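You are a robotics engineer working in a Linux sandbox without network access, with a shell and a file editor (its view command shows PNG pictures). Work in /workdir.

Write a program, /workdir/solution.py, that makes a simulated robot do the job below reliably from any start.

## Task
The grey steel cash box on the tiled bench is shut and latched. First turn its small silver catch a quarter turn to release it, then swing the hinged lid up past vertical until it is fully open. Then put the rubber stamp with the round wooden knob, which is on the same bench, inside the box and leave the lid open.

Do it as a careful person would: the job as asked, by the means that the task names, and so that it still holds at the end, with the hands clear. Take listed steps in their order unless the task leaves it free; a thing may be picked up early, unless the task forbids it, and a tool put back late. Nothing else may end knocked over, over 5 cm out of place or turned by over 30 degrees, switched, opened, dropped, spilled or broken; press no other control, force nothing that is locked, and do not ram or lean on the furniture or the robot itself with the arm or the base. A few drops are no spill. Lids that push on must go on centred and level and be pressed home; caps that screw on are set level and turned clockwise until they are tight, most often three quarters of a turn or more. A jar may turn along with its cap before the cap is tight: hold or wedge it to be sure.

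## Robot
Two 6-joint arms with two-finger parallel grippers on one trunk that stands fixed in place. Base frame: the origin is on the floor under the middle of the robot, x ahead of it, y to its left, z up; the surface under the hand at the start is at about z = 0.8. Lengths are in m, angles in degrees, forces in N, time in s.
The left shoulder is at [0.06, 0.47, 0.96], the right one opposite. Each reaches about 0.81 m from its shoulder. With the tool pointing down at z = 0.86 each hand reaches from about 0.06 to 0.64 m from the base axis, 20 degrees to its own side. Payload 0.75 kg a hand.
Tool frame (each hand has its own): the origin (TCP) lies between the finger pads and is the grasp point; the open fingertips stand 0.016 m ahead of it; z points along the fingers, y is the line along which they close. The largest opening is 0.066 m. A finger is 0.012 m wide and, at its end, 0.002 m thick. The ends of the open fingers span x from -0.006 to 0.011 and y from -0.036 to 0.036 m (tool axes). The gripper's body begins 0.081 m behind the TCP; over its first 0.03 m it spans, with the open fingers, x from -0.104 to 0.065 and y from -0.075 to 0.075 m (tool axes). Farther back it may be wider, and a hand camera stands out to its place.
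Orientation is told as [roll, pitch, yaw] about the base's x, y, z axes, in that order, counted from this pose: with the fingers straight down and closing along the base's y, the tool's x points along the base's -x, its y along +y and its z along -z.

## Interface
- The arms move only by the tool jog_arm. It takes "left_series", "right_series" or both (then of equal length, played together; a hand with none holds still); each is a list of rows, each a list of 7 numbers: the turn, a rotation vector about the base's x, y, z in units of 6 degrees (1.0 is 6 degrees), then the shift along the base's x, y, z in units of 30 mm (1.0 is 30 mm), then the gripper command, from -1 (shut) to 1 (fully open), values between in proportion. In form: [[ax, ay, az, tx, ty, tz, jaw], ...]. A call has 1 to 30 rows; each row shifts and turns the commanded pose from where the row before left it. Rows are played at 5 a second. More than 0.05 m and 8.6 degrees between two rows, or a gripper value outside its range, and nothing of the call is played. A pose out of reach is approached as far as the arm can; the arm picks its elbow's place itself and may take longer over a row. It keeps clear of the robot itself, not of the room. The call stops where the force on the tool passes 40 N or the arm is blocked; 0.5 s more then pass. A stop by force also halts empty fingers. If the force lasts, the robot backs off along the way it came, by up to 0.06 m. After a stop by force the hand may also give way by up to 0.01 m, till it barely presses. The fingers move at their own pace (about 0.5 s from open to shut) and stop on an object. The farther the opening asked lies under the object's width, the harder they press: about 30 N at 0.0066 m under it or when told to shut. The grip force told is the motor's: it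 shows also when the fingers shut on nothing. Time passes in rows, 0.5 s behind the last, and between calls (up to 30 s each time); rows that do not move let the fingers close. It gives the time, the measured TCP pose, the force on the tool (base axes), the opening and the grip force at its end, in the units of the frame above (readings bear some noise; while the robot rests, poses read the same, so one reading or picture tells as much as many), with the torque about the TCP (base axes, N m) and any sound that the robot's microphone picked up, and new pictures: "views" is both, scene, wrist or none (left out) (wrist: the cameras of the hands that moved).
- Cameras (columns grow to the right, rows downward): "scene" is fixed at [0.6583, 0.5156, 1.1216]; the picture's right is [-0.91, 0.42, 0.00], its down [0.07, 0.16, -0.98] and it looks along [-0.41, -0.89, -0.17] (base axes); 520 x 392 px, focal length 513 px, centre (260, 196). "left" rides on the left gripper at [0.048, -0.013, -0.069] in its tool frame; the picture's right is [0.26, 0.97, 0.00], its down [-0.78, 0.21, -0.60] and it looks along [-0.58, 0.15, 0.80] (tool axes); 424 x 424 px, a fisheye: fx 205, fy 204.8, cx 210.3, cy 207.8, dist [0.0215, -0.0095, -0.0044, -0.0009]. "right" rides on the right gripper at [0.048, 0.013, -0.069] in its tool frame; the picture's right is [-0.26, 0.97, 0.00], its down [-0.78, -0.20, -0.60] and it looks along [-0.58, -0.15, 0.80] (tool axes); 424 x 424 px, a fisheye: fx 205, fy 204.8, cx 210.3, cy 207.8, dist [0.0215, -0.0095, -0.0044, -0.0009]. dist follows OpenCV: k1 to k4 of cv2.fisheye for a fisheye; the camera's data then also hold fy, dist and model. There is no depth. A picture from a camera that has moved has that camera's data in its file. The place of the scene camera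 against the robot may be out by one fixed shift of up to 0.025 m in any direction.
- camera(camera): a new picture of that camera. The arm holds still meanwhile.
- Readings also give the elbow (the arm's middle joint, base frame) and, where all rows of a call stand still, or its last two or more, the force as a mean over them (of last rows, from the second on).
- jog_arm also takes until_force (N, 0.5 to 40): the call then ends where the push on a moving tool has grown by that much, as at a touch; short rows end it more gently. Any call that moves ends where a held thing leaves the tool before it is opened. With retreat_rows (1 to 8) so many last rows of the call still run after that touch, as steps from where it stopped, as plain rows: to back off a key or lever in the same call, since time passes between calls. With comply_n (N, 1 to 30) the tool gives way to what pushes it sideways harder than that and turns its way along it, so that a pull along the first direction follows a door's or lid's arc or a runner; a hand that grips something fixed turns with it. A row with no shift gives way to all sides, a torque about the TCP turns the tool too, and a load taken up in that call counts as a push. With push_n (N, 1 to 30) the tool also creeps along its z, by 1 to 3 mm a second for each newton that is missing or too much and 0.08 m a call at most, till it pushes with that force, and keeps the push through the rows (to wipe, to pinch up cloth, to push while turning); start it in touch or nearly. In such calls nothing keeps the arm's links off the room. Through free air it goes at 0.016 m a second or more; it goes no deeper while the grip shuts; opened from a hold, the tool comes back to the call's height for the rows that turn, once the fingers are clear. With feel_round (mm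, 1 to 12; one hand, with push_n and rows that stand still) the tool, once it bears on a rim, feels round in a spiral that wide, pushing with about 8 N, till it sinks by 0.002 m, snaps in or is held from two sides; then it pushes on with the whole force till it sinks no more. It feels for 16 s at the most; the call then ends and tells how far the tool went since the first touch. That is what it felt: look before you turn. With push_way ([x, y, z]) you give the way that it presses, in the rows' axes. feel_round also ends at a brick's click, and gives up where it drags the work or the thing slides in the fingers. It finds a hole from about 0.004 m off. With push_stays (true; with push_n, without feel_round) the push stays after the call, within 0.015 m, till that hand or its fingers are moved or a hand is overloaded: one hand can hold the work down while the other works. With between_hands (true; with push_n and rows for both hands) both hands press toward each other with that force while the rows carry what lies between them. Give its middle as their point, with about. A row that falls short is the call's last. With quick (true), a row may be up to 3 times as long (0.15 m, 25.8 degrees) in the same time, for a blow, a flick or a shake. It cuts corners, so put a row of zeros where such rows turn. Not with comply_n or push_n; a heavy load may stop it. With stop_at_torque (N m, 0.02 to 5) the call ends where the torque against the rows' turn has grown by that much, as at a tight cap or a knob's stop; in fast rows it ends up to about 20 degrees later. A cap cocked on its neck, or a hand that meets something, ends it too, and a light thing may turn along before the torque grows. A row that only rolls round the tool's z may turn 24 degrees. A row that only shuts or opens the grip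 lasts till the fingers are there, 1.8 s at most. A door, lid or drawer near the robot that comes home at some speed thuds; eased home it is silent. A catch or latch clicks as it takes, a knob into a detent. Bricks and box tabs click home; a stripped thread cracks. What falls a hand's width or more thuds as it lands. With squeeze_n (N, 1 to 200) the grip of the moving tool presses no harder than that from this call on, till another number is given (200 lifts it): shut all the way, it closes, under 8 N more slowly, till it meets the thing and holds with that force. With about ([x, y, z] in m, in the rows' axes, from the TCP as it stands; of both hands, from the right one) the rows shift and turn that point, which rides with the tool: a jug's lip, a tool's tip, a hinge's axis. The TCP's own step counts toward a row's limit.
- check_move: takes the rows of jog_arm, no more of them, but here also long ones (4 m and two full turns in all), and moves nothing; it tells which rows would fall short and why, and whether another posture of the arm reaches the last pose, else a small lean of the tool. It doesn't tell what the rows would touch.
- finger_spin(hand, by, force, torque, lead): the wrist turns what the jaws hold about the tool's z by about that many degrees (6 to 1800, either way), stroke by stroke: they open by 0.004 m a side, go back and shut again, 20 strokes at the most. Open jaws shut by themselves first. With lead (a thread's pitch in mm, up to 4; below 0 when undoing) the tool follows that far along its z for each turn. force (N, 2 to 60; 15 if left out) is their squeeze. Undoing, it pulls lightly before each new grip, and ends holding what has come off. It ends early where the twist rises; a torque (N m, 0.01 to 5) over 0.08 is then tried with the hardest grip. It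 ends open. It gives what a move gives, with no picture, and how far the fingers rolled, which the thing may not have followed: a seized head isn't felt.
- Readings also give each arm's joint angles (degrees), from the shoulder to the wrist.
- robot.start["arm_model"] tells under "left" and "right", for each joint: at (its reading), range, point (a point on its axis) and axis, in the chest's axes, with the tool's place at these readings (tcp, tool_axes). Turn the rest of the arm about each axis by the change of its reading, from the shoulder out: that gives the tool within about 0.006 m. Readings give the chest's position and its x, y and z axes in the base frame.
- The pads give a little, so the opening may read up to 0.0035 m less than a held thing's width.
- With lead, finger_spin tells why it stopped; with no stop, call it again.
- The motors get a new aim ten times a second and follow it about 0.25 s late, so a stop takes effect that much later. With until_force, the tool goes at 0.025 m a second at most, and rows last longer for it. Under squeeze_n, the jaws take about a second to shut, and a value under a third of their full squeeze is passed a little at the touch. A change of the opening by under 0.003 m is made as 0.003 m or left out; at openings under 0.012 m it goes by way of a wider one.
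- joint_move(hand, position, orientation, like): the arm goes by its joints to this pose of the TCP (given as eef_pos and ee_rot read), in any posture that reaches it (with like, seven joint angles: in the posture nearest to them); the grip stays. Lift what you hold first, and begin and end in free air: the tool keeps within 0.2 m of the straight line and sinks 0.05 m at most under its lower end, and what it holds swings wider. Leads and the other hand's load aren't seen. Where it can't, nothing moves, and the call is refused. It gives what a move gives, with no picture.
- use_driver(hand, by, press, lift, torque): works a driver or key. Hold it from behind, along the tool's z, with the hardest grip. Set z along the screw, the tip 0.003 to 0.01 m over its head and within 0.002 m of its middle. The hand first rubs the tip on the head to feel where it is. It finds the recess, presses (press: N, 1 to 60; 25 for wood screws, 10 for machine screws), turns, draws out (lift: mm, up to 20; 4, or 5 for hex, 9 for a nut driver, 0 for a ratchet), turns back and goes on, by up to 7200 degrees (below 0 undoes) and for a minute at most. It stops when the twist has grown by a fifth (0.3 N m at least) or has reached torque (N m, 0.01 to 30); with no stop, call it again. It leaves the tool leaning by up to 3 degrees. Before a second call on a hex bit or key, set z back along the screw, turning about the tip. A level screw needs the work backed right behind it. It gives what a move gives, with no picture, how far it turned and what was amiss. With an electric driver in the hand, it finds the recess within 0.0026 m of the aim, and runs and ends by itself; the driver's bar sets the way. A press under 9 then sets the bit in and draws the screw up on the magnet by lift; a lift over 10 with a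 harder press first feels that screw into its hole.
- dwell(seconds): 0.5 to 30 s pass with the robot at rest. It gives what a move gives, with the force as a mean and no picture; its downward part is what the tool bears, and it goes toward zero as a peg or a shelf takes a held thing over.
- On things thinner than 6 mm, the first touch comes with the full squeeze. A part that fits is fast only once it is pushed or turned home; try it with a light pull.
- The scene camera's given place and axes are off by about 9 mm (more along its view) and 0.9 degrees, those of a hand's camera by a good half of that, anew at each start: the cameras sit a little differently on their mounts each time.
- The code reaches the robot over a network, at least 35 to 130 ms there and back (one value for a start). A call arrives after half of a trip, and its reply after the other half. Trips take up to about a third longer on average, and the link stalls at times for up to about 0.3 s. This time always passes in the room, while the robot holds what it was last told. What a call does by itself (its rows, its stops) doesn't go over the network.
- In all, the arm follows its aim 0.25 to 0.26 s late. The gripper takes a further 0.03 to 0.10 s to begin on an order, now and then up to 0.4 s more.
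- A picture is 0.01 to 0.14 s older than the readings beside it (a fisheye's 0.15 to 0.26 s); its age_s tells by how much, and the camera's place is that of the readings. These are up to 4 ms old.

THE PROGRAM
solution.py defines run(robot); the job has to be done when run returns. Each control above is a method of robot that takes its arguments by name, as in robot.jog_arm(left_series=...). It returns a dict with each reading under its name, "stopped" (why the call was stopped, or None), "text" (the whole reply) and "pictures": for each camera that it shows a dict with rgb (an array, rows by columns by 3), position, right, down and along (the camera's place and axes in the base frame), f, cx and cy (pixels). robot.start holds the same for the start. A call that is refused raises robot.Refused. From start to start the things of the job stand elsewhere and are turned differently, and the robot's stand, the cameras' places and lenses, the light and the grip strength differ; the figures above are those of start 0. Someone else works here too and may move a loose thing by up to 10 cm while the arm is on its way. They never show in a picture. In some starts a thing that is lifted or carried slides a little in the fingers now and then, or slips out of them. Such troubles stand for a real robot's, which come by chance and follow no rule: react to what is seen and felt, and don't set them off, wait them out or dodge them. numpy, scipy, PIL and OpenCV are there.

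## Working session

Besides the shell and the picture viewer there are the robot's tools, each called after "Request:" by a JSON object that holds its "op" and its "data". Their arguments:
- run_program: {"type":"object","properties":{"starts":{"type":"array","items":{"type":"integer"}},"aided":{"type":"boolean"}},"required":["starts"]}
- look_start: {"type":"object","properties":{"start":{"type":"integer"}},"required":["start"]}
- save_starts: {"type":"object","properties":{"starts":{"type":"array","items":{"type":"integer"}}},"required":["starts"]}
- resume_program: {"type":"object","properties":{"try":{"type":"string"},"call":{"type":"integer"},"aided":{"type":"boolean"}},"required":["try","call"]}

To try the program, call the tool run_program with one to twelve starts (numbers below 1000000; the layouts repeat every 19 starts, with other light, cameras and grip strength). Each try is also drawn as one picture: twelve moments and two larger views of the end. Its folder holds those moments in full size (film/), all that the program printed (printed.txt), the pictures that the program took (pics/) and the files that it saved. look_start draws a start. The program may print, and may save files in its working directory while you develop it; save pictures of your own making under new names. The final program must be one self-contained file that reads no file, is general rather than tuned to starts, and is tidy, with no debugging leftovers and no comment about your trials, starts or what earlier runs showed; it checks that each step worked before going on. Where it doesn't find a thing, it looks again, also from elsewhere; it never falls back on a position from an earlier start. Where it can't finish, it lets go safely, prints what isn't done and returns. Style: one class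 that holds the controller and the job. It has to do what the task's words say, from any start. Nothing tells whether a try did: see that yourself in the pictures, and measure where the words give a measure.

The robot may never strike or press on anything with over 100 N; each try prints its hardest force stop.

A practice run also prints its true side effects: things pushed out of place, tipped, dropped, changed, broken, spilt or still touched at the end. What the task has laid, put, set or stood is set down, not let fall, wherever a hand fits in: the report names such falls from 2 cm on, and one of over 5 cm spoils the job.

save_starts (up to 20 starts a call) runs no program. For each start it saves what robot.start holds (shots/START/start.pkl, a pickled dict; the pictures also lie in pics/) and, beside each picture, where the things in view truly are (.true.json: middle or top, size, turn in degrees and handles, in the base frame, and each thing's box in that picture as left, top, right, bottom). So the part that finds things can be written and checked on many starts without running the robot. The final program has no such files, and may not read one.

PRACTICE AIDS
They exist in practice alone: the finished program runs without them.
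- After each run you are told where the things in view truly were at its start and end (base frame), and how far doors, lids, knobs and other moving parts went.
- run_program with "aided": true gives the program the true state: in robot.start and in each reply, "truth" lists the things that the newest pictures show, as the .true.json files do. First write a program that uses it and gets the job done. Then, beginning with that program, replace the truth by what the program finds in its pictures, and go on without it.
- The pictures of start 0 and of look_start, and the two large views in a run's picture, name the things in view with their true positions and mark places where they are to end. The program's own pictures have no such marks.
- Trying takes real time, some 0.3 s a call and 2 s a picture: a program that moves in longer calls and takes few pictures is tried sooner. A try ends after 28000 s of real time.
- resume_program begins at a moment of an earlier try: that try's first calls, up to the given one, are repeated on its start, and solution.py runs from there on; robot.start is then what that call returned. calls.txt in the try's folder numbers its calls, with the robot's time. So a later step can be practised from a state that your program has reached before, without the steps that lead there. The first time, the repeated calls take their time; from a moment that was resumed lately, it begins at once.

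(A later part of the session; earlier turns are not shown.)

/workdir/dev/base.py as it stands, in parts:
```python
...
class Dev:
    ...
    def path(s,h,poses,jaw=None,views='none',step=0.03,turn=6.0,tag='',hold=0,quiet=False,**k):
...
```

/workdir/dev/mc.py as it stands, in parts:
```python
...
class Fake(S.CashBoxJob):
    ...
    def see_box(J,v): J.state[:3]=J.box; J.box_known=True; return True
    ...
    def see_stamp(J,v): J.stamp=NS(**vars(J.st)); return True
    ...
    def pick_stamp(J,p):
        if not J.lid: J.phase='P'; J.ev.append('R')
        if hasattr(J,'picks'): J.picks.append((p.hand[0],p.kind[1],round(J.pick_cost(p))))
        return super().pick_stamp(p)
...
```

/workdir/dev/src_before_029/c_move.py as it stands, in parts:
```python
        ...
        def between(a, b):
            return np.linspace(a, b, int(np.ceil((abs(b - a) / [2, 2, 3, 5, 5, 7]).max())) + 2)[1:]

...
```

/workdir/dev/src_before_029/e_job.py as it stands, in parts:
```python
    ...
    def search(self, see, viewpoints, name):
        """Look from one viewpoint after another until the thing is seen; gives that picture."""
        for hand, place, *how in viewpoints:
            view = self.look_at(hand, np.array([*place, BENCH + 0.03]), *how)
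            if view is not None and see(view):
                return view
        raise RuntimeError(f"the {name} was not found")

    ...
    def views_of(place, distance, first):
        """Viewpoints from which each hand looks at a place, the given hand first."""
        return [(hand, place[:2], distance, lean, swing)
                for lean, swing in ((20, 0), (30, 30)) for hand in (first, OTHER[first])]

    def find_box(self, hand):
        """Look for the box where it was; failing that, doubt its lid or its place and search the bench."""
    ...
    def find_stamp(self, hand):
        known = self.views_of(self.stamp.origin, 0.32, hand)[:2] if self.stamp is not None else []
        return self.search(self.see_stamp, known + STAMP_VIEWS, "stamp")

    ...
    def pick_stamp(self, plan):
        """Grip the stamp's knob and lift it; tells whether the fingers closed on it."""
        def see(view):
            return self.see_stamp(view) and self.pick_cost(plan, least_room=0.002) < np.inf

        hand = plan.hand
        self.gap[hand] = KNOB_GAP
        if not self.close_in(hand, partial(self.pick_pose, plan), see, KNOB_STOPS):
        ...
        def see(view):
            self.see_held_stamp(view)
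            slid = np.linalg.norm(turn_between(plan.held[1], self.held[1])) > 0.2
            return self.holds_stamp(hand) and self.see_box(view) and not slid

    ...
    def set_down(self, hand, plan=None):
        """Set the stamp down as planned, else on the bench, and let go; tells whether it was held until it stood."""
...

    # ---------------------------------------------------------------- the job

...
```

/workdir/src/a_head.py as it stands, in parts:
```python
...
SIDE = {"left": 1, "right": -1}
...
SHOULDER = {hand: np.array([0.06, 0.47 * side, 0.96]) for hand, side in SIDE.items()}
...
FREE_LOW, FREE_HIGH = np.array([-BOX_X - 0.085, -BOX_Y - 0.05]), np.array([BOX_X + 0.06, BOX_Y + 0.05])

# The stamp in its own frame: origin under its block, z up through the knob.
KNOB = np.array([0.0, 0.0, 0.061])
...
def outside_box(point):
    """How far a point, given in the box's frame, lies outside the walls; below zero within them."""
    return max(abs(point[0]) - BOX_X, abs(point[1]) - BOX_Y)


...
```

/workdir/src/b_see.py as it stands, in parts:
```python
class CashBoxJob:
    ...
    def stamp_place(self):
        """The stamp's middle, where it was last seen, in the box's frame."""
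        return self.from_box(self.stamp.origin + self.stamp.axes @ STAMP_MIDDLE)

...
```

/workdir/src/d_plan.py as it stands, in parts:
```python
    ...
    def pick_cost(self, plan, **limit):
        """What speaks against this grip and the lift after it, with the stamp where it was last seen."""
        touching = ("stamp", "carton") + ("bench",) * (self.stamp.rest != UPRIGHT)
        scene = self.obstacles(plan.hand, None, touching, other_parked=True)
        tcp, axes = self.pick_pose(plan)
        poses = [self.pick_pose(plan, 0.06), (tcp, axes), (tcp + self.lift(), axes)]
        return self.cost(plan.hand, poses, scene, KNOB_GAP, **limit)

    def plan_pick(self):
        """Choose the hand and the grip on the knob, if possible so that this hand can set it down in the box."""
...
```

```bash
cd /workdir && cat mk.sh dev/harness.py dev/summ.py dev/sub.py dev/tv.py; ls runs | tail -30
```

```text
#!/bin/bash
cd /workdir; cat src/[a-y]_*.py > solution.py; [ "$1" = final ] || cat dev/harness.py >> solution.py; python -m py_compile solution.py && wc -l solution.py


# ---- dev harness
import pickle, time, traceback
OUT = open('out.txt', 'w'); LOG = []
def say(*a): print(*a, file=OUT, flush=True)
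def r1(v, k=1): return np.round(np.asarray(v, float) * k, 1).tolist()
class Proxy:
    def __init__(s, robot):
        s.robot = robot; s.start = robot.start; s.Refused = robot.Refused; s.T = {}; LOG.append(dict(robot.start)); s.note(robot.start); s.job = None
    def note(s, r):
        for t in r.get('truth') or []: s.T[t['name']] = t
    def short(s):
        T = s.T; b = T.get('cash box', {}); st = T.get('rubber stamp', {})
        return 'c/l', [T[n]['now'] for n in ('cash box catch', 'cash box lid') if n in T], b.get('centre'), b.get('yaw'), b.get('tilt'), 'st', st.get('centre'), st.get('tilt')
    def jog_arm(s, **k):
        r = s.robot.jog_arm(**k); s.note(r); h = 'left' if 'left_series' in k else 'right'
        ex = [l for l in r['text'].split('\n') if not l.startswith(('left_', 'right_', 'time_s', 'chest', 'left joints', 'right joints'))]
        say('   ', r['time_s'], h[0], len(k[h + '_series']), k.get('push_n') or '', r1(r[h + '_eef_pos'], 1000), 'F', r[h + '_contact_force'], r[h + '_ft_torque'][2], 'gap', r[h + '_finger_gap'], r[h + '_grip_force'], *s.short(), r['stopped'] or '', [e[:90] for e in ex if not e.startswith(('stopped', 'stops so', 'pictures', 'left:', 'right:'))] or '')
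        if r.get('pictures'): r = dict(r); r['hand'] = h; r['T'] = dict(s.T); r['n'] = len(LOG); LOG.append(r)
        return r
def true_box(T):
    a = np.array(T['cash box lid']['pivot']); k = np.array(T['cash box catch']['pivot'])
    yaw = bearing(k - a) - bearing([0.1599, 0.064]); B = rz(yaw)
    return (a - B @ [-0.0767, 0, 0] + k - B @ [0.0832, 0.064, 0])[:2] / 2, yaw
class DevJob(CashBoxJob):
    def snap(s):
        return dict(state=s.state.copy(), cov=s.cov.copy(), box_known=s.box_known, lid=s.lid, catch=s.catch, stamp=s.stamp, held=s.held, mount=dict(s.mount), last_posture=dict(s.last_posture))
    def read_picture(s, hand, calibrate=False):
        if 'n' in s.now: s.now['snap'] = s.snap()
        return super().read_picture(hand, calibrate)
    def adopt(s, view, fit):
        t = time.process_time(); ok = super().adopt(view, fit); T = s.robot.T; f = fit; e = ()
        if ok and 'cash box lid' in T and 'cash box catch' in T:
            o, yaw = true_box(T); e = 'err', r1(s.state[:2] - o, 1000), r1(wrap(np.degrees(s.state[2]) - yaw))
        x = s.state[SLOT[view.hand]]; s.now.setdefault('asked', []).append(('box', s.lid, ok))
        say('  #', s.now.get('n'), 'see_box', ok, 'lid', s.lid, f and [round(float(f.score), 2), round(float(f.share), 2), int(f.count)], r1(s.state[:2], 1000), round(np.degrees(s.state[2])), *e, 'arm', r1(x[:3], 1000), r1(np.degrees(x[3:])), round(time.process_time() - t, 1))
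        return ok
    def see_stamp(s, view):
        ok = super().see_stamp(view); T = s.robot.T; e = (); s.now.setdefault('asked', []).append(('stamp', ok))
        if ok:
            c = s.stamp.origin + s.stamp.axes @ [0, 0, 0.039]; e = r1(c, 1000), s.stamp.rest, round(s.stamp.score, 2)
            if 'rubber stamp' in T: e += 'err', r1(c - T['rubber stamp']['centre'], 1000)
        say('  #', s.now.get('n'), 'see_stamp', ok, *e); return ok
    def lid_follows(s, view):
        s.shares = []; ok = super().lid_follows(view); s.now.setdefault('asked', []).append(('ajar', ok)); say('  #', s.now.get('n'), 'lid_follows', ok, round(max(s.shares), 2), 4 + int(np.argmax(s.shares)) // 2, 'true', s.robot.T.get('cash box lid', {}).get('now')); return ok
    def fit_box(s, *a):
        f = super().fit_box(*a); getattr(s, 'shares', []).append(f.share); return f
    def fit_stamp(s, *a):
        r = super().fit_stamp(*a); s.last_score = max(getattr(s, 'last_score', 0), r[0]); return r
    def see_held_stamp(s, view):
        s.last_score = 0; super().see_held_stamp(view); say('  #', s.now.get('n'), 'held', round(s.last_score, 2), r1(s.held[0] + s.held[1] @ KNOB, 1000), 'tilt', r1(np.degrees(np.arccos((s.pose(view.hand)[1] @ s.held[1])[2, 2]))))
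    def measure(s, view, x, part, angles):
        a = super().measure(view, x, part, angles); say('  #', s.now.get('n'), 'measure', part, a, 'true', s.robot.T.get('cash box ' + part, {}).get('now')); return a
    def settle(s, hand, tcp, axes, *a, **k):
        off = super().settle(hand, tcp, axes, *a, **k); say('   settle', r1(s.pose(hand)[0] - tcp, 1000), r1(np.degrees(turn_between(axes, s.pose(hand)[1])))); return off
def traced(name):
    def f(s, *a, **k):
        say(name, *[x for x in a if isinstance(x, (str, int, float))]); t = time.process_time(); r = getattr(CashBoxJob, name)(s, *a, **k)
        if name.startswith('plan_'):
            p = r[0] if isinstance(r, tuple) else r
            say(' ->', p and {k: (np.round(v, 2).tolist() if isinstance(v, np.ndarray) and v.ndim == 1 else v) for k, v in vars(p).items() if k not in ('scenes', 'axes', 'held')}, round(time.process_time() - t, 1))
        return r
    return f
for n in ('plan_catch', 'plan_lid', 'plan_pick', 'turn_catch', 'open_lid', 'pick_stamp', 'carry_stamp', 'set_down', 'find_box', 'find_stamp', 'check_lid', 'let_go', 'go_to_bench'):
    if hasattr(CashBoxJob, n): setattr(DevJob, n, traced(n))
def run(robot):
    try: DevJob(Proxy(robot)).run()
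    except Exception as e: say(traceback.format_exc()); print('EXC', repr(e))
    finally: pickle.dump(LOG, open('log.pkl', 'wb'))
import sys,glob,re
for d in sorted(sum([glob.glob(f'/workdir/runs/{a}*') for a in sys.argv[1:]],[]),key=lambda d:(d.split('/')[-1][:3],int(d.split('start')[1]))):
    try: L=open(d+'/out.txt').read().split('\n')
    except Exception: continue
    seq=[]
    for l in L:
        w=l.split()
        if not w: continue
        if not l.startswith(' ') and w[0] in('turn_catch','open_lid','pick_stamp','set_down','find_box','find_stamp','let_go'): seq.append({'turn_catch':'C','open_lid':'L','pick_stamp':'P','set_down':'S','find_box':'fb','find_stamp':'fs','let_go':'LETGO'}[w[0]])
        elif l.startswith(' -> ') and 'hand' in l: seq[-1]+='('+l.split("'hand': '")[1][0]+')'
        elif 'see_box False' in l: seq.append('!b'+w[1])
        elif 'see_stamp False' in l: seq.append('!s'+w[1])
        elif 'lid_follows' in l: seq.append('aj'+('' if w[3]=='True' else '!')+w[4])
        elif ' measure ' in l: seq.append(f'm{w[3][0]}{w[4]}/{w[-1]}')
        elif 'stopped' in l: seq.append('STOP@'+w[0])
        elif 'Error' in l: seq.append(l[:80])
    last=[l for l in L if "c/l" in l][-1]
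    print(d.split('/')[-1],last.split()[0],' '.join(seq),'|',last[last.index('c/l')+4:].strip()[:90])
A,B,C,D,E,H='src/a_head.py','src/b_see.py','src/c_move.py','src/d_plan.py','src/e_job.py','dev/harness.py'
def sub(f,a,b,n=1):
    s=open(f).read(); assert s.count(a)>=1,(f,a)
    if n==1: assert s.count(a)==1,(f,a,s.count(a))
    open(f,'w').write(s.replace(a,b))
def between(f,a,b,new):
    s=open(f).read(); i=s.index(a); j=s.index(b,i) if b else len(s); open(f,'w').write(s[:i]+new+s[j:])
import sys,glob,pickle,time,types; sys.path.insert(0,'/workdir/dev')
import numpy as np, cv2
from mont import mont
from base import boxframe,things
from truth import truth,start
src=''.join(open(f).read() for f in sorted(glob.glob('/workdir/src/[a-y]_*.py')))
S=types.ModuleType('S'); exec(compile(src,'/workdir/solution.py','exec'),S.__dict__)
def job(r): return S.CashBoxJob(types.SimpleNamespace(start=r))
def overlay(J,v,scale=1.5,box=True,rgb=None):
    im=cv2.resize((np.clip(v.colour*200,0,255)).astype(np.uint8),None,fx=scale,fy=scale,interpolation=cv2.INTER_CUBIC)
    def pts(uv,c):
        for u in (uv+.5)*scale-.5: cv2.circle(im,tuple(np.round(u*16).astype(int).clip(-1e5,1e5).astype(int).tolist()),12,c,-1,cv2.LINE_AA,4)
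    if box and J.box_known:
        x=J.state[np.r_[0:3,S.SLOT[v.hand]]]; parts=S.box_blocks(J.lid,J.catch)
        pts(S.project(v.lens,J.box_edges(v,x,parts,[n for n in parts if n!='bracket'])(x)[0]),(255,0,0))
    if J.stamp is not None:
        for hl in S.STAMP_HULLS: cv2.polylines(im,[cv2.convexHull(((J.pixels_of(v,J.stamp.origin+hl@J.stamp.axes.T)+.5)*scale).astype(np.int32))],True,(0,0,255),1)
    m=cv2.resize(v.hidden_from_box.astype(np.uint8),im.shape[1::-1],interpolation=cv2.INTER_NEAREST); cv2.drawContours(im,cv2.findContours(m,cv2.RETR_LIST,cv2.CHAIN_APPROX_NONE)[0],-1,(0,255,0),1)
    return im
_L={}
def log(d):
    d=glob.glob(f'/workdir/runs/{d}')[0]
    if d not in _L:
        _L.clear(); _L[d]=pickle.load(open(d+'/log.pkl','rb'))
    return _L[d]
def at(d,n):
    L=log(d); r=L[n]; J=job(L[0]); J.now=r
    for k,v in r['snap'].items(): setattr(J,k,v.copy() if hasattr(v,'copy') else v)
    if J.stamp is not None and not hasattr(J.stamp,'rest'): J.stamp.rest=0 if J.stamp.upright else 1
    J.random=np.random.default_rng(n); return J,J.read_picture(r['hand']),r['T']
def truefit(J,v,T):
    o,B,yaw=boxframe(T); J.lid=T['cash box lid']['now']; J.catch=T['cash box catch']['now']
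    if abs(J.lid)<1: J.lid=0
    e=J.state[S.SLOT[v.hand]]; sl=S.SLOT[v.hand]
    xs=[np.r_[o[:2],np.radians(yaw),e]]+[np.r_[o[:2],np.radians(yaw),e]+np.r_[0,0,0,J.random.normal(0,S.POSE_SPREAD)*.7] for _ in range(5)]
    if J.box_known and np.linalg.norm(J.state[:2]-o[:2])<0.025: xs.append(J.state[np.r_[0:3,sl]])
    return max([J.fit_box(v,x,r) for x in xs for r in ((14,10,7,4),(5,))],key=lambda f:f.score)
def show(J,v,x,names=None,scale=2.0,crop=None,plain=False):
    im=cv2.resize((np.clip(v.colour*200,0,255)).astype(np.uint8),None,fx=scale,fy=scale,interpolation=cv2.INTER_CUBIC)
    parts=S.box_blocks(J.lid,J.catch); names=names or [n for n in parts if n!='bracket']
    P,D=J.box_edges(v,x,parts,names)(x); uv=S.project(v.lens,P); m=S.match_edges(v,v.hidden_from_box,P,D,3); hit=m.weight*np.exp(-(m.miss/1.5)**4)
    if not plain:
        for u,h,sn in zip((uv+.5)*scale-.5,hit,m.seen): cv2.circle(im,tuple(np.round(u*16).clip(-1e5,1e5).astype(int).tolist()),14,(0,0,255) if not sn else (0,255,0) if h>.5 else (255,0,0),-1,cv2.LINE_AA,4)
    if crop:
        c=((np.median(uv,0)+.5)*scale).astype(int); im=cv2.getRectSubPix(im,(crop,crop),tuple(map(float,c)))
    return im
026_start0
026_start110
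026_start18
026_start2
026_start3
026_start34
026_start4
026_start53
027_start200
027_start201
027_start202
027_start203
027_start204
027_start205
027_start206
027_start207
027_start208
027_start209
028_start210
028_start211
028_start212
028_start213
028_start214
028_start215
028_start216
028_start217
028_start218
028_start224
028_start239
028_start243
```

```bash
cd /workdir && cat dev/mc.py dev/mc2.py dev/gaps.py; diff -r src dev/src_before_029 | head -150
```

```text
from tv import *
import multiprocessing as mp, io, contextlib
from types import SimpleNamespace as NS
class Fake(S.CashBoxJob):
    def setq(J,h,q):
        p,R=S.forward(h,q)[2:]; J.now=dict(J.now); J.now[h+'_eef_pos']=p; J.now[h+'_ee_rot']=S.Rotation.from_matrix(R@np.diag([-1,1,-1.])).as_euler('xyz',degrees=True)
    def jog(J,h,rows,**k):
        g=J.gap[h]
        if g==0: g=0.028 if J.phase=='P' else 0.003
        J.now=dict(J.now); J.now[h+'_finger_gap']=g; return True
    def follow(J,h,ps,**k):
        ps=list(ps)
        if any(S.strain(np.clip(q,S.JOINT_LOW-8,S.JOINT_HIGH+8)*0+np.clip(q,S.JOINT_LOW,S.JOINT_HIGH))==np.inf or (q<S.JOINT_LOW-8).any() or (q>S.JOINT_HIGH+8).any() for q in ps): J.ev.append('lim'+J.phase)
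        if len(ps): J.setq(h,ps[-1])
        if J.held is not None: J.tilt=max([J.tilt]+[np.degrees(np.arccos(min(1,(S.forward(h,q)[3]@J.held[1])[2,2]))) for q in ps])
        if J.held is not None: J.zmax=max([J.zmax]+[S.forward(h,q)[2][2] for q in ps])
        return True
    def travel(J,h,g):
        ok=super().travel(h,g)
        if not ok: J.ev.append('noway'+J.phase)
        return ok
    def look(J,h,calibrate=False): return NS(hand=h)
    def read_picture(J,h,calibrate=False): return NS(hand=h)
    def see_box(J,v): J.state[:3]=J.box; J.box_known=True; return True
    def see_catch(J,v): J.catch=90; return True
    def see_lid(J,v): return True
    def lid_follows(J,v): return True
    def lid_is_missing(J,v): return False
    def see_held_stamp(J,v): pass
    def see_stamp(J,v): J.stamp=NS(**vars(J.st)); return True
    def twist_wing(J,p): J.setq(p.hand,J.joints_for(p.hand,*J.catch_pose(p,98)))
    def turn_catch(J): J.phase='C'; J.ev.append('C'); super().turn_catch()
    def open_lid(J): J.phase='L'; J.ev.append('L'); super().open_lid()
    def move_stamp(J): J.phase='P'; J.ev.append('P'); super().move_stamp()
    def pick_stamp(J,p):
        if not J.lid: J.phase='P'; J.ev.append('R')
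        if hasattr(J,'picks'): J.picks.append((p.hand[0],p.kind[1],round(J.pick_cost(p))))
        return super().pick_stamp(p)
    def set_gap(J,h,g):
        if J.phase=='P' and J.gap[h]==0 and g>0:
            p,R=J.pose(h); J.st=NS(origin=p+R@J.h0[0],axes=R@J.h0[1],rest=0)
            if J.st.axes[2,2]<.95 or abs(J.st.origin[2]-.8)>.01: J.ev.append('badset')
        r=super().set_gap(h,g)
        if J.phase=='P' and g==0: J.h0=J.held_stamp(*J.pose(h))
        return r
TR={s:truth(s) for s in range(19)}; ST={s:{k:v for k,v in start(s).items() if k!='pictures'} for s in range(19)}
def one(i):
    s=i%19; g=np.random.default_rng(i); T=TR[s]; o,B,yaw=boxframe(T); st=T['rubber stamp']; c=np.array(st['centre'])
    while True:
        a=g.uniform(0,6.283); d=g.uniform(.04,.1)*np.array([np.cos(a),np.sin(a)])*(i>=19); y=yaw+g.uniform(-10,10)*(i>=19); p=o[:2]+d
        loc=(c[:2]-p)@S.rz(y)[:2,:2]; cor=p+(np.array([[1,1],[1,-1],[-1,1],[-1,-1]])*[.0745,.1])@S.rz(y)[:2,:2].T
        if i<19 or (abs(loc)-[.0745,.1]).max()>.045 and cor[:,0].min()>.21 and cor[:,0].max()<.68: break
    J=Fake(NS(start=ST[s],Refused=KeyError)); J.ev=[]; J.zmax=0; J.tilt=0; J.phase='0'; J.box=np.r_[p,np.radians(y)]; J.st=NS(origin=np.r_[c[:2],.8],axes=S.rz(st['yaw']),rest=0)
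    out=io.StringIO()
    with contextlib.redirect_stdout(out): J.run()
    return i,s,p.round(3).tolist(),round(y),c[:2].tolist(),' '.join(J.ev),out.getvalue().split('\n')[0],round(J.zmax,3),round(J.tilt)
if __name__=='__main__':
    R=mp.Pool(2).map(one,range(int(sys.argv[1]),int(sys.argv[2])),1)
    from collections import Counter
    print(Counter((r[5][:40],r[6]) for r in R))
    print('zmax',np.percentile([r[7] for r in R],[50,75,90,100]))
    print('tilt',np.percentile([r[8] for r in R],[50,75,90,95,100]))
    for r in R:
        if r[6] or r[5] not in('C L P','C L P P','R C L P','R C L P P'): print(*r)
from mc import *
def apart(loc,syaw):
    pts=np.array([[x,y,0] for x in np.linspace(-.0295,.0295,13) for y in np.linspace(-.014,.014,7)])@S.rz(syaw).T+np.r_[loc,0]
    d=(abs(pts[:,:2])-[.0765,.1]).max(1).min()
    k=min(np.linalg.norm((abs(loc-c)-h).clip(0))-.015 for c,h in (([0,0],[.0745,.1]),([.0836,0],[.009,.0247]),([.083,.064],[.0085,.008])))
    return min(d,k)
def case(i):
    g=np.random.default_rng(i)
    while True:
        s=int(g.integers(19)); T=TR[s]; o,B,yaw=boxframe(T); st=T['rubber stamp']; c=np.array(st['centre'])
        a=g.uniform(0,6.283); d=g.uniform(.04,.1)*np.array([np.cos(a),np.sin(a)]); y=yaw+g.uniform(-8,8); p=o[:2]+d
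        loc=(c[:2]-p)@S.rz(y)[:2,:2]; cor=p+(np.array([[1,1],[1,-1],[-1,1],[-1,-1]])*[.0745,.1])@S.rz(y)[:2,:2].T
        if apart(loc,st['yaw']-y)>.001 and S.outside_box(loc)<float(sys.argv[3]) and cor[:,0].min()>.2 and cor[:,0].max()<.69: return s,p,y,c,st['yaw'],loc
def one2(i):
    s,p,y,c,sy,loc=case(i)
    J=Fake(NS(start=ST[s],Refused=KeyError)); J.ev=[]; J.zmax=0; J.tilt=0; J.phase='0'; J.box=np.r_[p,np.radians(y)]; J.st=NS(origin=np.r_[c[:2],.8],axes=S.rz(sy),rest=0)
    out=io.StringIO(); J.picks=[]
    with contextlib.redirect_stdout(out): J.run()
    return i,s,p.round(3).tolist(),round(y),loc.round(3).tolist(),' '.join(J.ev),out.getvalue().split('\n')[0],round(J.zmax,3),J.picks
if __name__=='__main__':
    R=mp.Pool(2).map(one2,range(int(sys.argv[1]),int(sys.argv[2])),1)
    from collections import Counter
    print(Counter((r[5][:40],r[6]) for r in R))
    print('zmax',np.percentile([r[7] for r in R],[50,75,90,100]))
    for r in R:
        if r[6] or r[5] not in('C L P','C L P P','R C L P','R C L P P') or any(p[1]>=40 or p[2]>14 for p in r[8]): print(*r)
import glob,re,sys
for d in sorted(glob.glob('/workdir/runs/0*')):
    if d.split('/')[-1][:3] < sys.argv[1]: continue
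    try: L=open(d+'/out.txt').read().split('\n')
    except Exception: continue
    seqs=[];cur=[]
    for l in L:
        m=re.search(r'^\s+([\d.]+) [lr] (\d+) .*?\[([-\d.]+), ([-\d.]+), ([-\d.]+)\] F.* gap ([\d.]+) ([\d.]+)',l)
        if not m: continue
        g,f=float(m[6]),float(m[7])
        if f>15 and g>0.015: cur.append((round(g*1000,1),round(float(m[5])),f))
        elif cur: seqs.append(cur);cur=[]
    for c in seqs: print(d.split('/')[-1],'gap',c[0][0],min(x[0] for x in c),max(x[0] for x in c),'z',max(x[1] for x in c),'f',c[0][2])
diff -r src/a_head.py dev/src_before_029/a_head.py
63,65d62
< # The ground round the box, in its frame, that the hands and the open lid need free of the stamp.
< FREE_LOW, FREE_HIGH = np.array([-BOX_X - 0.085, -BOX_Y - 0.05]), np.array([BOX_X + 0.06, BOX_Y + 0.05])
< 
145a143,147
> def lifted(tcp, axes):
>     """The pose in which a gripped thing is off the bench: up, and a little back where the fingers lean."""
>     return tcp + LIFT * (Z - 0.4 * axes[:, 2] * [1, 1, 0]), axes
> 
> 
216,220d217
< 
< 
< def outside_box(point):
<     """How far a point, given in the box's frame, lies outside the walls; below zero within them."""
<     return max(abs(point[0]) - BOX_X, abs(point[1]) - BOX_Y)
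diff -r src/b_see.py dev/src_before_029/b_see.py
52,59d51
<     def from_box(self, point):
<         origin, axes = self.box_frame()
<         return (point - origin) @ axes
< 
<     def stamp_place(self):
<         """The stamp's middle, where it was last seen, in the box's frame."""
<         return self.from_box(self.stamp.origin + self.stamp.axes @ STAMP_MIDDLE)
< 
diff -r src/d_plan.py dev/src_before_029/d_plan.py
82,87d81
<     def lift(self):
<         """The shift that takes the stamp off the ground and, where it is next to the box, away from that."""
<         place = self.stamp_place()
<         beyond = np.sign(place) * (abs(place) - [BOX_X, BOX_Y, 1]).clip(0)
<         return LIFT * (Z + 0.5 * (outside_box(place) < 0.1) * self.box_frame()[1] @ unit(beyond))
< 
99,106c93,97
<         """Free spots on the bench as (cost, spot) pairs: well away from the shut box, or near the other arm."""
<         spots = []
<         for place in map(np.array, product((0.31, 0.37, 0.43, 0.49), np.arange(-0.42, 0.11, 0.04), [BENCH])):
<             spot = self.from_box(place)
<             to_own, to_other = (np.linalg.norm(place - SHOULDER[arm]) for arm in (hand, OTHER[hand]))
<             if outside_box(spot) > 0.075:
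<                 spots.append((200 * to_other if self.lid else 20 * to_own - 400 * min(outside_box(spot), 0.17), spot))
<         return spots
---
>         """Free spots on the bench, as (cost, spot) pairs, cheaper the nearer they are to the other arm."""
>         origin, axes = self.box_frame()
>         places = [np.array([x, y, BENCH]) for x in (0.31, 0.37, 0.43) for y in np.arange(-0.3, 0.11, 0.04)]
>         spots = [(200 * np.linalg.norm(place - SHOULDER[OTHER[hand]]), (place - origin) @ axes) for place in places]
>         return [(cost, spot) for cost, spot in spots if (abs(spot[:2]) - [BOX_X, BOX_Y]).max() > 0.075]
129,131c120,121
<         tcp, axes = self.pick_pose(plan)
<         poses = [self.pick_pose(plan, 0.06), (tcp, axes), (tcp + self.lift(), axes)]
<         return self.cost(plan.hand, poses, scene, KNOB_GAP, **limit)
---
>         grip = self.pick_pose(plan)
>         return self.cost(plan.hand, [self.pick_pose(plan, 0.06), grip, lifted(*grip)], scene, KNOB_GAP, **limit)
148c138
<             if cost < np.inf and self.lid and plan.kind not in places:
---
>             if cost < np.inf and plan.kind not in places:
diff -r src/e_job.py dev/src_before_029/e_job.py
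149c149
<         (tcp, axes), lift = self.pose(hand), self.lift()
---
>         tcp, axes = self.pose(hand)
151c151
<         self.line(hand, tcp + lift, axes)
---
>         self.line(hand, *lifted(tcp, axes))
180,181c180,181
<         tcp, axes = self.pose(hand)
<         return SimpleNamespace(axes=axes, held=self.held, spot=self.from_box(tcp) * [1, 1, 0])
---
>         (tcp, axes), (origin, box) = self.pose(hand), self.box_frame()
>         return SimpleNamespace(axes=axes, held=self.held, spot=(tcp - origin) @ box * [1, 1, 0])
214,224c214,218
<     def make_room(self):
<         """Move the stamp to a free spot if it crowds the shut box; tells whether that was tried."""
<         place = self.stamp_place()[:2]
<         crowds = not self.lid and outside_box(place) > 0 and (FREE_LOW < place).all() and (place < FREE_HIGH).all()
<         plan = self.plan_pick() if crowds else None
<         if plan is not None:
<             if self.pick_stamp(plan):
<                 self.set_down(plan.hand)
<             self.find_stamp(plan.hand)
<             self.find_box(plan.hand)
<         return plan is not None
---
>     def stamp_is_inside(self):
>         """Whether the stamp, where it was last seen, is within the box's walls."""
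>         origin, axes = self.box_frame()
>         middle = (self.stamp.origin + self.stamp.axes @ STAMP_MIDDLE - origin) @ axes
>         return abs(middle[0]) < BOX_X and abs(middle[1]) < BOX_Y
241d234
<         stowed = self.placed and outside_box(self.stamp_place()) < 0
244c237
<                  ("set the stamp down in the box", self.move_stamp, stowed)]
---
>                  ("set the stamp down in the box", self.move_stamp, self.placed and self.stamp_is_inside())]
261,262c254
<                     if not self.make_room():
<                         step()
---
>                     step()
```

```bash
cd /workdir && python - <<'EOF'
import sys; sys.path.insert(0,'dev'); from sub import *
sub(E,'''        def see(view):
            return self.see_stamp(view) and self.pick_cost(plan, least_room=0.002) < np.inf
''','''        def see(view):
            if not self.lid:
                self.see_box(view)
            return self.see_stamp(view) and self.pick_cost(plan, least_room=0.002) < np.inf
''')
between(E,'    def make_room(self):','    # ---------------------------------------------------------------- the job','''    def stamp_crowds_box(self, margin=0.0):
        """Whether the box is shut and the stamp is on the ground that must be free, or within a margin of that."""
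        place = self.stamp_place()[:2]
        return not self.lid and (FREE_LOW - margin < place).all() and (place < FREE_HIGH + margin).all()

    def make_room(self):
        """Take a close look at a stamp near the shut box and move it if it is in the way; tells whether it was."""
        if self.stamp_crowds_box(ROUGH_PLACE):
            hand = min(SIDE, key=lambda hand: np.linalg.norm(SHOULDER[hand] - self.stamp.origin))
            with suppress(RuntimeError):
                self.search(lambda view: self.see_box(view) and self.see_stamp(view),
                            self.views_of(self.stamp.origin, 0.3, hand), "stamp")
        plan = self.plan_pick() if self.stamp_crowds_box() and outside_box(self.stamp_place()) > 0 else None
        if plan is not None:
            if self.pick_stamp(plan):
                self.set_down(plan.hand)
            self.find_stamp(plan.hand)
            self.find_box(plan.hand)
        return plan is not None

''')
sub(A,'''# The stamp in its own frame''','''# How far out the stamp's place beside the box may be until one picture has shown both.
ROUGH_PLACE = 0.04

# The stamp in its own frame''')
sub(H,"'check_lid', 'let_go', 'go_to_bench')","'check_lid', 'let_go', 'go_to_bench', 'make_room')")
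EOF
./mk.sh; awk 'length>120' src/*.py; cd dev; time python mc.py 0 140
```

```text
1535 solution.py
Counter({('C L P', ''): 109, ('C L P P', ''): 24, ('R C L P', ''): 7})
zmax [0.9775  0.99125 1.0564  1.257  ]
tilt [14.  21.  34.  43.1 68. ]
real	3m58.615s
user	7m42.445s
sys	0m0.175s
```

Request:
{"op": "run_program", "data": {"starts": [216,110,53,3,214,201], "aided": true}}

```text
start 216: the program ran to its end; ended at 296 s after 153 calls; force stops 0; side effects: none; picture: runs/029_start216/film.png
truly, at the start (base frame, m): cash box catch middle [0.401, -0.17, 0.873], turned to -0.0 degrees (shut 0.0, open 90.0); cash box lid middle [0.369, -0.077, 0.865], turned to -0.0 degrees (shut 0.0, open 100.0); rubber stamp middle [0.426, -0.316, 0.839], turned 135.0 degrees; cash box middle [0.368, -0.081, 0.834], turned -112.0 degrees; ink pad middle [0.41, 0.25, 0.808], turned -90.0 degrees
truly, at the end (base frame, m): cash box catch middle [0.378, -0.244, 0.873], turned to 90.0 degrees (shut 0.0, open 90.0); cash box lid middle [0.387, -0.06, 0.94], turned to 100.0 degrees (shut 0.0, open 100.0); rubber stamp middle [0.354, -0.149, 0.841], turned 165.0 degrees; cash box middle [0.353, -0.151, 0.834], turned -110.0 degrees; ink pad middle [0.41, 0.25, 0.808], turned -90.0 degrees
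truly, parts that move: cash box catch turns from 0 (shut) to 90 (open) degrees: -0 at the start, -0 to 90 on the way, 90 at the end; cash box lid turns from 0 (shut) to 100 (open) degrees: -0 at the start, -0 to 100 on the way, 100 at the end

start 110: the program ran to its end; ended at 292 s after 131 calls; force stops 1, the hardest at 40 N; side effects: none; picture: runs/029_start110/film.png
truly, at the start (base frame, m): cash box catch middle [0.27, -0.032, 0.873], turned to -0.0 degrees (shut 0.0, open 90.0); cash box lid middle [0.359, -0.073, 0.865], turned to -0.0 degrees (shut 0.0, open 100.0); rubber stamp middle [0.33, -0.235, 0.839], turned 5.0 degrees; cash box middle [0.357, -0.069, 0.834], turned 115.0 degrees; ink pad middle [0.41, 0.25, 0.808], turned -90.0 degrees
truly, at the end (base frame, m): cash box catch middle [0.281, -0.104, 0.873], turned to 90.0 degrees (shut 0.0, open 90.0); cash box lid middle [0.394, -0.249, 0.94], turned to 100.0 degrees (shut 0.0, open 100.0); rubber stamp middle [0.354, -0.166, 0.841], turned 12.0 degrees; cash box middle [0.36, -0.158, 0.834], turned 110.0 degrees; ink pad middle [0.41, 0.25, 0.808], turned -90.0 degrees
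truly, parts that move: cash box catch turns from 0 (shut) to 90 (open) degrees: -0 at the start, -0 to 90 on the way, 90 at the end; cash box lid turns from 0 (shut) to 100 (open) degrees: -0 at the start, -0 to 100 on the way, 100 at the end

start 53: the program ran to its end; ended at 244 s after 118 calls; force stops 0; side effects: none; picture: runs/029_start53/film.png
truly, at the start (base frame, m): cash box catch middle [0.27, -0.032, 0.873], turned to -0.0 degrees (shut 0.0, open 90.0); cash box lid middle [0.359, -0.073, 0.865], turned to -0.0 degrees (shut 0.0, open 100.0); rubber stamp middle [0.33, -0.235, 0.839], turned 5.0 degrees; cash box middle [0.357, -0.069, 0.834], turned 114.0 degrees; ink pad middle [0.41, 0.25, 0.808], turned -90.0 degrees
truly, at the end (base frame, m): cash box catch middle [0.275, -0.019, 0.873], turned to 90.0 degrees (shut 0.0, open 90.0); cash box lid middle [0.398, -0.156, 0.94], turned to 100.0 degrees (shut 0.0, open 100.0); rubber stamp middle [0.361, -0.07, 0.841], turned -172.0 degrees; cash box middle [0.358, -0.067, 0.834], turned 114.0 degrees; ink pad middle [0.41, 0.25, 0.808], turned -90.0 degrees
truly, parts that move: cash box catch turns from 0 (shut) to 90 (open) degrees: -0 at the start, -0 to 90 on the way, 90 at the end; cash box lid turns from 0 (shut) to 100 (open) degrees: -0 at the start, -0 to 100 on the way, 100 at the end

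start 3: the program ran to its end; ended at 193 s after 97 calls; force stops 0; side effects: none; picture: runs/029_start3/film.png
truly, at the start (base frame, m): cash box catch middle [0.456, 0.0, 0.873], turned to -0.0 degrees (shut 0.0, open 90.0); cash box lid middle [0.526, 0.068, 0.865], turned to -0.0 degrees (shut 0.0, open 100.0); rubber stamp middle [0.385, -0.108, 0.839], turned -39.0 degrees; cash box middle [0.523, 0.068, 0.834], turned -177.0 degrees; ink pad middle [0.41, 0.3, 0.808], turned -90.0 degrees
truly, at the end (base frame, m): cash box catch middle [0.444, 0.008, 0.873], turned to 90.0 degrees (shut 0.0, open 90.0); cash box lid middle [0.617, 0.072, 0.94], turned to 100.0 degrees (shut 0.0, open 100.0); rubber stamp middle [0.529, 0.046, 0.841], turned -52.0 degrees; cash box middle [0.519, 0.067, 0.834], turned -177.0 degrees; ink pad middle [0.41, 0.3, 0.808], turned -90.0 degrees
truly, parts that move: cash box catch turns from 0 (shut) to 90 (open) degrees: -0 at the start, -0 to 90 on the way, 90 at the end; cash box lid turns from 0 (shut) to 100 (open) degrees: -0 at the start, -0 to 100 on the way, 100 at the end; scale needle turns from -60 (shut) to 410 (open) degrees: -0 at the start, -0 to -0 on the way, -0 at the end; dial scale cradle slides from -2 (shut) to 16 (open) mm: -0 at the start, -0 to -0 on the way, -0 at the end; zero screw turns from -150 (shut) to 150 (open) degrees: 0 at the start, 0 to 0 on the way, 0 at the end

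start 214: the program ran to its end; ended at 210 s after 99 calls; force stops 0; side effects: none; picture: runs/029_start214/film.png
truly, at the start (base frame, m): cash box catch middle [0.528, 0.037, 0.873], turned to -0.0 degrees (shut 0.0, open 90.0); cash box lid middle [0.47, 0.115, 0.865], turned to -0.0 degrees (shut 0.0, open 100.0); rubber stamp middle [0.414, -0.281, 0.839], turned -58.0 degrees; cash box middle [0.47, 0.112, 0.834], turned -94.0 degrees; ink pad middle [0.41, 0.3, 0.808], turned -90.0 degrees
truly, at the end (base frame, m): cash box catch middle [0.522, 0.031, 0.873], turned to 88.7 degrees (shut 0.0, open 90.0); cash box lid middle [0.47, 0.207, 0.94], turned to 100.0 degrees (shut 0.0, open 100.0); rubber stamp middle [0.445, 0.091, 0.841], turned 76.0 degrees; cash box middle [0.467, 0.109, 0.834], turned -91.0 degrees; ink pad middle [0.41, 0.3, 0.808], turned -90.0 degrees
truly, parts that move: cash box catch turns from 0 (shut) to 90 (open) degrees: -0 at the start, -0 to 90 on the way, 88.7 at the end; cash box lid turns from 0 (shut) to 100 (open) degrees: -0 at the start, -0 to 100 on the way, 100 at the end; zero screw turns from -150 (shut) to 150 (open) degrees: 0 at the start, 0 to 0 on the way, 0 at the end; dial scale cradle slides from -2 (shut) to 16 (open) mm: -0 at the start, -0 to -0 on the way, -0 at the end; scale needle turns from -60 (shut) to 410 (open) degrees: -0 at the start, -0 to -0 on the way, -0 at the end

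start 201: the program ran to its end; ended at 230 s after 98 calls; force stops 0; side effects: none; picture: runs/029_start201/film.png
truly, at the start (base frame, m): cash box catch middle [0.483, -0.052, 0.873], turned to -0.0 degrees (shut 0.0, open 90.0); cash box lid middle [0.499, 0.044, 0.865], turned to -0.0 degrees (shut 0.0, open 100.0); rubber stamp middle [0.475, -0.382, 0.839], turned -152.0 degrees; cash box middle [0.496, 0.042, 0.834], turned -141.0 degrees; ink pad middle [0.46, 0.25, 0.808], turned -90.0 degrees
truly, at the end (base frame, m): cash box catch middle [0.474, -0.05, 0.873], turned to 90.0 degrees (shut 0.0, open 90.0); cash box lid middle [0.566, 0.11, 0.94], turned to 100.0 degrees (shut 0.0, open 100.0); rubber stamp middle [0.464, 0.047, 0.841], turned 149.0 degrees; cash box middle [0.493, 0.044, 0.834], turned -138.0 degrees; ink pad middle [0.46, 0.25, 0.808], turned -90.0 degrees
truly, parts that move: cash box catch turns from 0 (shut) to 90 (open) degrees: -0 at the start, -0 to 90 on the way, 90 at the end; cash box lid turns from 0 (shut) to 100 (open) degrees: -0 at the start, -0 to 100 on the way, 100 at the end; scale needle turns from -60 (shut) to 410 (open) degrees: -0 at the start, -0 to -0 on the way, -0 at the end; dial scale cradle slides from -2 (shut) to 16 (open) mm: -0 at the start, -0 to -0 on the way, -0 at the end; zero screw turns from -150 (shut) to 150 (open) degrees: 0 at the start, 0 to 0 on the way, 0 at the end
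```

```bash
cd /workdir && python dev/summ.py 029; python dev/gaps.py 029; grep -v '^    ' runs/029_start216/out.txt | cut -c1-200 | head -120
```

```text
029_start3 193.4 fs fb C(r) mc90/90.0 L(l) aj0.77 ml100/100.0(l) P S ml100/100.0 LETGO | [90.0, 100.0] [0.519, 0.067, 0.834] -177.0 0 st [0.529, 0.046, 0.841] 0
029_start53 244.0 fs fb(r) P S fs fb C(r) mc90/90.0 L(l) aj0.74 ml100/100.0(r) P S ml102/100.0 LETGO | [90.0, 100.0] [0.358, -0.067, 0.834] 114.0 0 st [0.361, -0.07, 0.841] 0
029_start110 292.1 fs fb(r) P S fs fb C(r) !b14 fb C(r) mc90/90.0 L(r) aj0.68 ml100/100.0 !s27 fs(r) P STOP@235.8 S ml100/100.0 LETGO | [90.0, 100.0] [0.36, -0.158, 0.834] 110.0 0 st [0.354, -0.166, 0.841] 0  ['hardest press o
029_start201 230.2 fs fb C(r) mc93/90.0 L(l) aj0.81 ml102/100.0 !s17 fs(r) P S ml98/100.0 LETGO | [90.0, 100.0] [0.493, 0.044, 0.834] -138.0 0 st [0.464, 0.047, 0.841] 0
029_start214 210.2 fs fb C(l) mc90/88.7 L(l) aj0.85 ml100/100.0 !s17 fs(r) P S ml100/100.0 LETGO | [88.7, 100.0] [0.467, 0.109, 0.834] -91.0 0 st [0.445, 0.091, 0.841] 0
029_start216 295.6 fs fb C(r) mc81/80.9 C(r) fb(r) P !b14 !b15 S fs fb C(r) mc90/90.0 L(r) aj0.79 ml100/100.0 !s30 fs(r) P S ml100/100.0 LETGO | [90.0, 100.0] [0.353, -0.151, 0.834] -110.0 0 st [0.354, -0.149, 0.841] 0
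029_start110 gap 27.8 27.8 27.8 z 918 f 32.9
029_start110 gap 28.3 28.3 28.3 z 916 f 33.3
029_start110 gap 27.2 27.0 27.2 z 1024 f 32.7
029_start201 gap 28.4 28.4 28.4 z 966 f 32.9
029_start214 gap 27.1 27.1 27.1 z 963 f 32.0
029_start216 gap 27.3 27.3 27.3 z 916 f 32.8
029_start216 gap 26.9 26.9 26.9 z 958 f 32.8
029_start3 gap 28.2 28.2 28.2 z 962 f 33.2
029_start53 gap 28.3 28.1 28.3 z 920 f 32.7
029_start53 gap 27.6 27.6 27.6 z 972 f 33.3
find_stamp right
  # 3 see_stamp True [408.2, -298.0, 837.5] 0 0.88 err [-17.8, 18.0, -1.5]
find_box left
  # 4 see_box True lid 0 [0.88, 0.88, 163] [368.1, -79.9] -113 err [-2.0, -3.9] -0.7 arm [-0.0, -0.0, -1.8] [0.2, -1.1, 0.0] 0.0
make_room
turn_catch
plan_catch
 -> {'hand': 'right', 'aim': [0.0, 0.0, -1.0], 'flip': 1} 0.1
   settle [-0.1, 0.5, 3.3] [0.3, -0.5, -0.5]
  # 5 see_box True lid 0 [0.83, 0.84, 109] [370.4, -77.1] -113 err [0.3, -1.2] -0.9 arm [-1.2, -1.8, 0.1] [-2.2, -3.0, 5.8] 0.0
   settle [1.0, 0.2, -1.1] [0.2, -0.1, -0.2]
  # 6 see_box True lid 0 [0.85, 0.85, 113] [370.3, -77.1] -113 err [0.3, -1.2] -1.0 arm [-1.3, -1.7, -0.4] [-2.1, -3.1, 5.6] 0.0
   settle [-1.5, 0.2, 0.5] [-0.4, 0.5, 0.0]
  # 7 see_box True lid 0 [0.83, 0.83, 110] [370.3, -77.1] -113 err [0.2, -1.2] -1.0 arm [-1.4, -1.7, -0.6] [-2.1, -3.1, 5.6] 0.0
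   settle [-0.6, 0.5, -0.9] [0.5, -0.3, -0.1]
  # 8 see_box True lid 0 [0.82, 0.82, 101] [370.4, -77.2] -113 err [0.3, -1.2] -1.0 arm [-1.4, -1.7, -0.7] [-2.1, -3.1, 5.8] 0.0
   settle [0.1, -0.3, -0.2] [0.0, -0.1, 0.2]
   settle [1.4, 1.5, 1.4] [-0.1, 0.0, -0.0]
  # 9 see_box True lid 0 [0.83, 0.83, 109] [370.7, -77.5] -112 err [-1.0, -2.9] -1.1 arm [-1.4, -1.6, -0.5] [-2.2, -2.5, 5.5] 0.0
  # 9 measure catch 81 true 80.9
make_room
turn_catch
plan_catch
 -> {'hand': 'right', 'aim': [0.0, 0.0, -1.0], 'flip': 1} 0.1
   settle [-0.7, -0.4, -0.0] [-0.4, 0.1, 0.1]
  # 10 see_box True lid 0 [0.81, 0.81, 77] [350.7, -151.3] -112 err [-2.0, -1.7] -1.5 arm [-1.3, -1.6, -0.3] [-2.5, -2.7, 5.4] 0.0
   settle [0.3, 0.0, 0.6] [0.1, -0.1, -0.1]
find_box right
  # 11 see_box True lid 0 [0.87, 0.88, 149] [350.5, -151.0] -113 err [-2.2, -1.4] -1.9 arm [-1.1, -1.6, -0.1] [-3.1, -4.0, 3.5] 0.0
make_room
  # 12 see_box True lid 0 [0.91, 0.92, 103] [351.7, -151.0] -111 err [-1.1, -1.4] -0.3 arm [-0.9, -2.5, -0.2] [-4.6, -3.0, 5.8] 0.0
  # 12 see_stamp True [426.9, -317.5, 836.3] 0 0.91 err [0.9, -1.5, -2.7]
plan_pick
 -> {'hand': 'right', 'kind': ('right', 0, 1, True)} 0.1
pick_stamp
   settle [0.6, 1.5, 1.9] [0.2, -0.2, 0.4]
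  # 13 see_box True lid 0 [0.81, 0.81, 37] [352.2, -151.0] -111 err [-0.5, -1.4] -0.1 arm [-1.4, -2.4, 0.1] [-3.5, -2.6, 6.6] 0.0
  # 13 see_stamp True [425.8, -317.2, 837.6] 0 0.96 err [-0.2, -1.2, -1.4]
   settle [-0.5, -1.9, 0.4] [-0.1, -0.3, -0.5]
  # 14 see_box False lid 0 [0.51, 0.51, 27] [352.2, -151.0] -111 arm [-1.4, -2.3, 0.1] [-3.5, -2.6, 6.6] 0.0
  # 14 see_stamp True [426.1, -317.7, 838.3] 0 0.95 err [0.1, -1.7, -0.7]
   settle [0.3, 1.1, -0.3] [0.2, 0.0, 0.2]
  # 15 see_box False lid 0 [0.36, 0.37, 31] [352.2, -151.0] -111 arm [-1.4, -2.3, 0.1] [-3.4, -2.5, 6.6] 0.0
  # 15 see_stamp True [425.9, -317.4, 839.0] 0 0.95 err [-0.1, -1.4, -0.0]
   settle [-0.5, 0.8, 0.5] [0.2, 0.0, 0.4]
  # 16 held 0.94 [1.2, -0.4, -0.2] tilt 1.5
set_down right
go_to_bench right
   settle [-0.8, 0.3, 1.9] [-0.0, -0.3, 0.1]
   settle [0.7, -0.4, 1.2] [0.2, 0.3, 0.2]
   settle [0.5, -0.1, 5.6] [0.1, -0.9, -0.5]
find_stamp right
  # 17 see_stamp True [315.5, -404.5, 836.3] 0 0.88 err [3.5, 15.5, -2.7]
find_box right
  # 18 see_box True lid 0 [0.88, 0.89, 149] [351.9, -150.7] -111 err [-0.9, -1.1] -0.2 arm [-0.3, -2.0, -0.2] [-3.2, -4.5, 5.2] 0.0
make_room
turn_catch
plan_catch
 -> {'hand': 'right', 'aim': [0.0, 0.0, -1.0], 'flip': -1} 0.1
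   settle [1.2, -0.1, -0.4] [-0.1, -0.2, 0.3]
  # 19 see_box True lid 0 [0.75, 0.76, 54] [352.3, -151.1] -111 err [-0.4, -1.5] -0.3 arm [-1.0, -0.9, -0.6] [-3.1, -3.6, 6.8] 0.0
   settle [-0.8, -1.3, 1.2] [-0.1, 0.3, -0.3]
  # 20 see_box True lid 0 [0.75, 0.75, 49] [352.3, -151.2] -111 err [-0.4, -1.6] -0.3 arm [-1.0, -0.7, -0.3] [-3.2, -3.5, 7.0] 0.0
   settle [0.5, 0.1, -1.2] [0.2, -0.3, 0.1]
  # 21 see_box True lid 0 [0.79, 0.79, 41] [352.4, -151.2] -111 err [-0.3, -1.6] -0.3 arm [-1.1, -0.7, -0.3] [-3.2, -3.5, 7.2] 0.0
   settle [-0.2, -0.4, -1.3] [-0.2, -0.1, -0.1]
   settle [-1.4, -0.4, 3.4] [-0.4, 0.1, -0.2]
  # 22 see_box True lid 0 [0.79, 0.79, 47] [353.8, -150.2] -111 err [-0.4, -1.9] -0.1 arm [-1.2, -0.7, -0.3] [-3.3, -3.5, 7.1] 0.0
  # 22 measure catch 90 true 90.0
make_room
open_lid
plan_lid
 -> {'hand': 'right', 'flip': 1, 'first': [40, 0], 'last': [55, 0], 'slide': 0} 1.0
   settle [1.0, 0.8, 3.4] [0.5, -0.4, 0.6]
  # 23 see_box True lid 0 [0.9, 0.93, 139] [357.2, -150.3] -110 err [3.1, -2.1] 0.1 arm [-5.9, -0.5, -4.9] [-4.7, -4.2, 6.1] 0.0
   settle [0.8, 1.0, 4.1] [0.4, -0.2, -0.2]
  # 24 see_box True lid 0 [0.92, 0.92, 140] [357.3, -150.4] -110 err [3.2, -2.1] 0.2 arm [-6.1, -0.5, -5.4] [-4.8, -4.3, 6.1] 0.0
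   settle [-0.1, 0.7, 4.1] [0.1, -0.2, 0.2]
  # 25 see_box True lid 0 [0.91, 0.91, 137] [357.7, -150.5] -110 err [3.5, -2.2] 0.1 arm [-6.6, -0.2, -5.4] [-4.5, -4.3, 6.1] 0.0
   settle [1.1, 0.0, 2.2] [-0.2, -0.2, -0.3]
  # 26 see_box True lid 0 [0.92, 0.92, 135] [358.3, -150.6] -111 err [4.1, -2.3] -0.1 arm [-7.2, 0.3, -5.5] [-4.4, -4.2, 6.1] 0.0
   settle [0.5, 0.3, 3.1] [0.1, -0.2, 0.2]
  # 27 see_box True lid 0 [0.9, 0.9, 122] [358.9, -150.7] -111 err [4.7, -2.5] -0.4 arm [-7.7, 0.9, -5.5] [-4.2, -4.2, 5.9] 0.0
   settle [-1.4, 0.4, 1.4] [-0.1, 0.2, 0.0]
  # 28 see_box True lid 0 [0.88, 0.88, 108] [359.6, -150.8] -111 err [5.4, -2.6] -0.8 arm [-8.4, 1.4, -5.5] [-4.0, -4.2, 5.8] 0.0
   settle [-0.7, 0.6, 0.2] [0.3, -0.1, 0.3]
  # 29 lid_follows True 0.79 15 true 14.5
   settle [-0.6, 0.2, 3.0] [-0.0, 0.0, 0.3]
check_lid
  # 30 measure lid 100 true 100.0
  # 30 see_box True lid 100 [0.83, 0.84, 192] [353.5, -142.4] -113 err [-1.1, 3.5] -3.2 arm [-3.4, -0.0, 0.9] [-2.6, -4.3, 2.1] 0.0
  # 30 see_stamp False
find_stamp right
  # 31 see_stamp True [321.8, -403.5, 836.3] 0 0.9 err [9.8, 16.5, -2.7]
make_room
plan_pick
 -> {'hand': 'right', 'kind': ('right', 0, 1, True)} 0.1
pick_stamp
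   settle [-0.3, 1.3, -4.4] [0.1, 0.6, -0.0]
  # 32 see_stamp True [311.8, -413.4, 838.3] 0 0.94 err [-0.2, 6.6, -0.7]
   settle [0.9, -0.4, -1.6] [-0.2, 0.1, -0.2]
  # 33 see_stamp True [313.3, -413.9, 839.0] 0 0.95 err [1.3, 6.1, -0.0]
   settle [0.4, 0.1, -0.1] [0.4, 0.1, -0.1]
  # 34 see_stamp True [312.8, -414.9, 839.0] 0 0.95 err [0.8, 5.1, -0.0]
   settle [-1.6, -1.1, 0.1] [-0.4, -0.2, 0.3]
  # 35 see_stamp True [312.2, -416.2, 838.3] 0 0.95 err [0.2, 3.8, -0.7]
   settle [0.2, -0.4, -2.1] [-0.1, -0.1, -0.5]
  # 36 held 0.97 [1.8, 0.3, -1.9] tilt 3.1
carry_stamp right
   settle [-0.1, -0.3, 2.9] [0.2, -0.5, 0.2]
  # 37 held 0.96 [2.5, -0.4, -1.8] tilt 1.0
  # 37 see_box True lid 100 [0.79, 0.8, 87] [354.5, -147.5] -114 err [-0.1, -1.5] -4.2 arm [-1.4, 1.9, 2.0] [-2.9, -3.8, 2.6] 0.0
   settle [-0.2, 0.3, -0.8] [0.2, -0.0, -0.2]
  # 38 held 0.97 [2.7, 0.8, -1.8] tilt 1.7
  # 38 see_box True lid 100 [0.77, 0.78, 83] [354.8, -147.5] -114 err [0.2, -1.6] -4.1 arm [-1.6, 1.9, 1.9] [-3.3, -3.9, 2.8] 0.0
set_down right
   settle [0.3, -1.4, -1.1] [-0.2, 0.1, -0.0]
   settle [-0.0, 2.0, 3.5] [0.5, -0.1, -0.1]
   settle [1.8, 2.1, 3.8] [0.5, -0.2, -0.2]
check_lid
```

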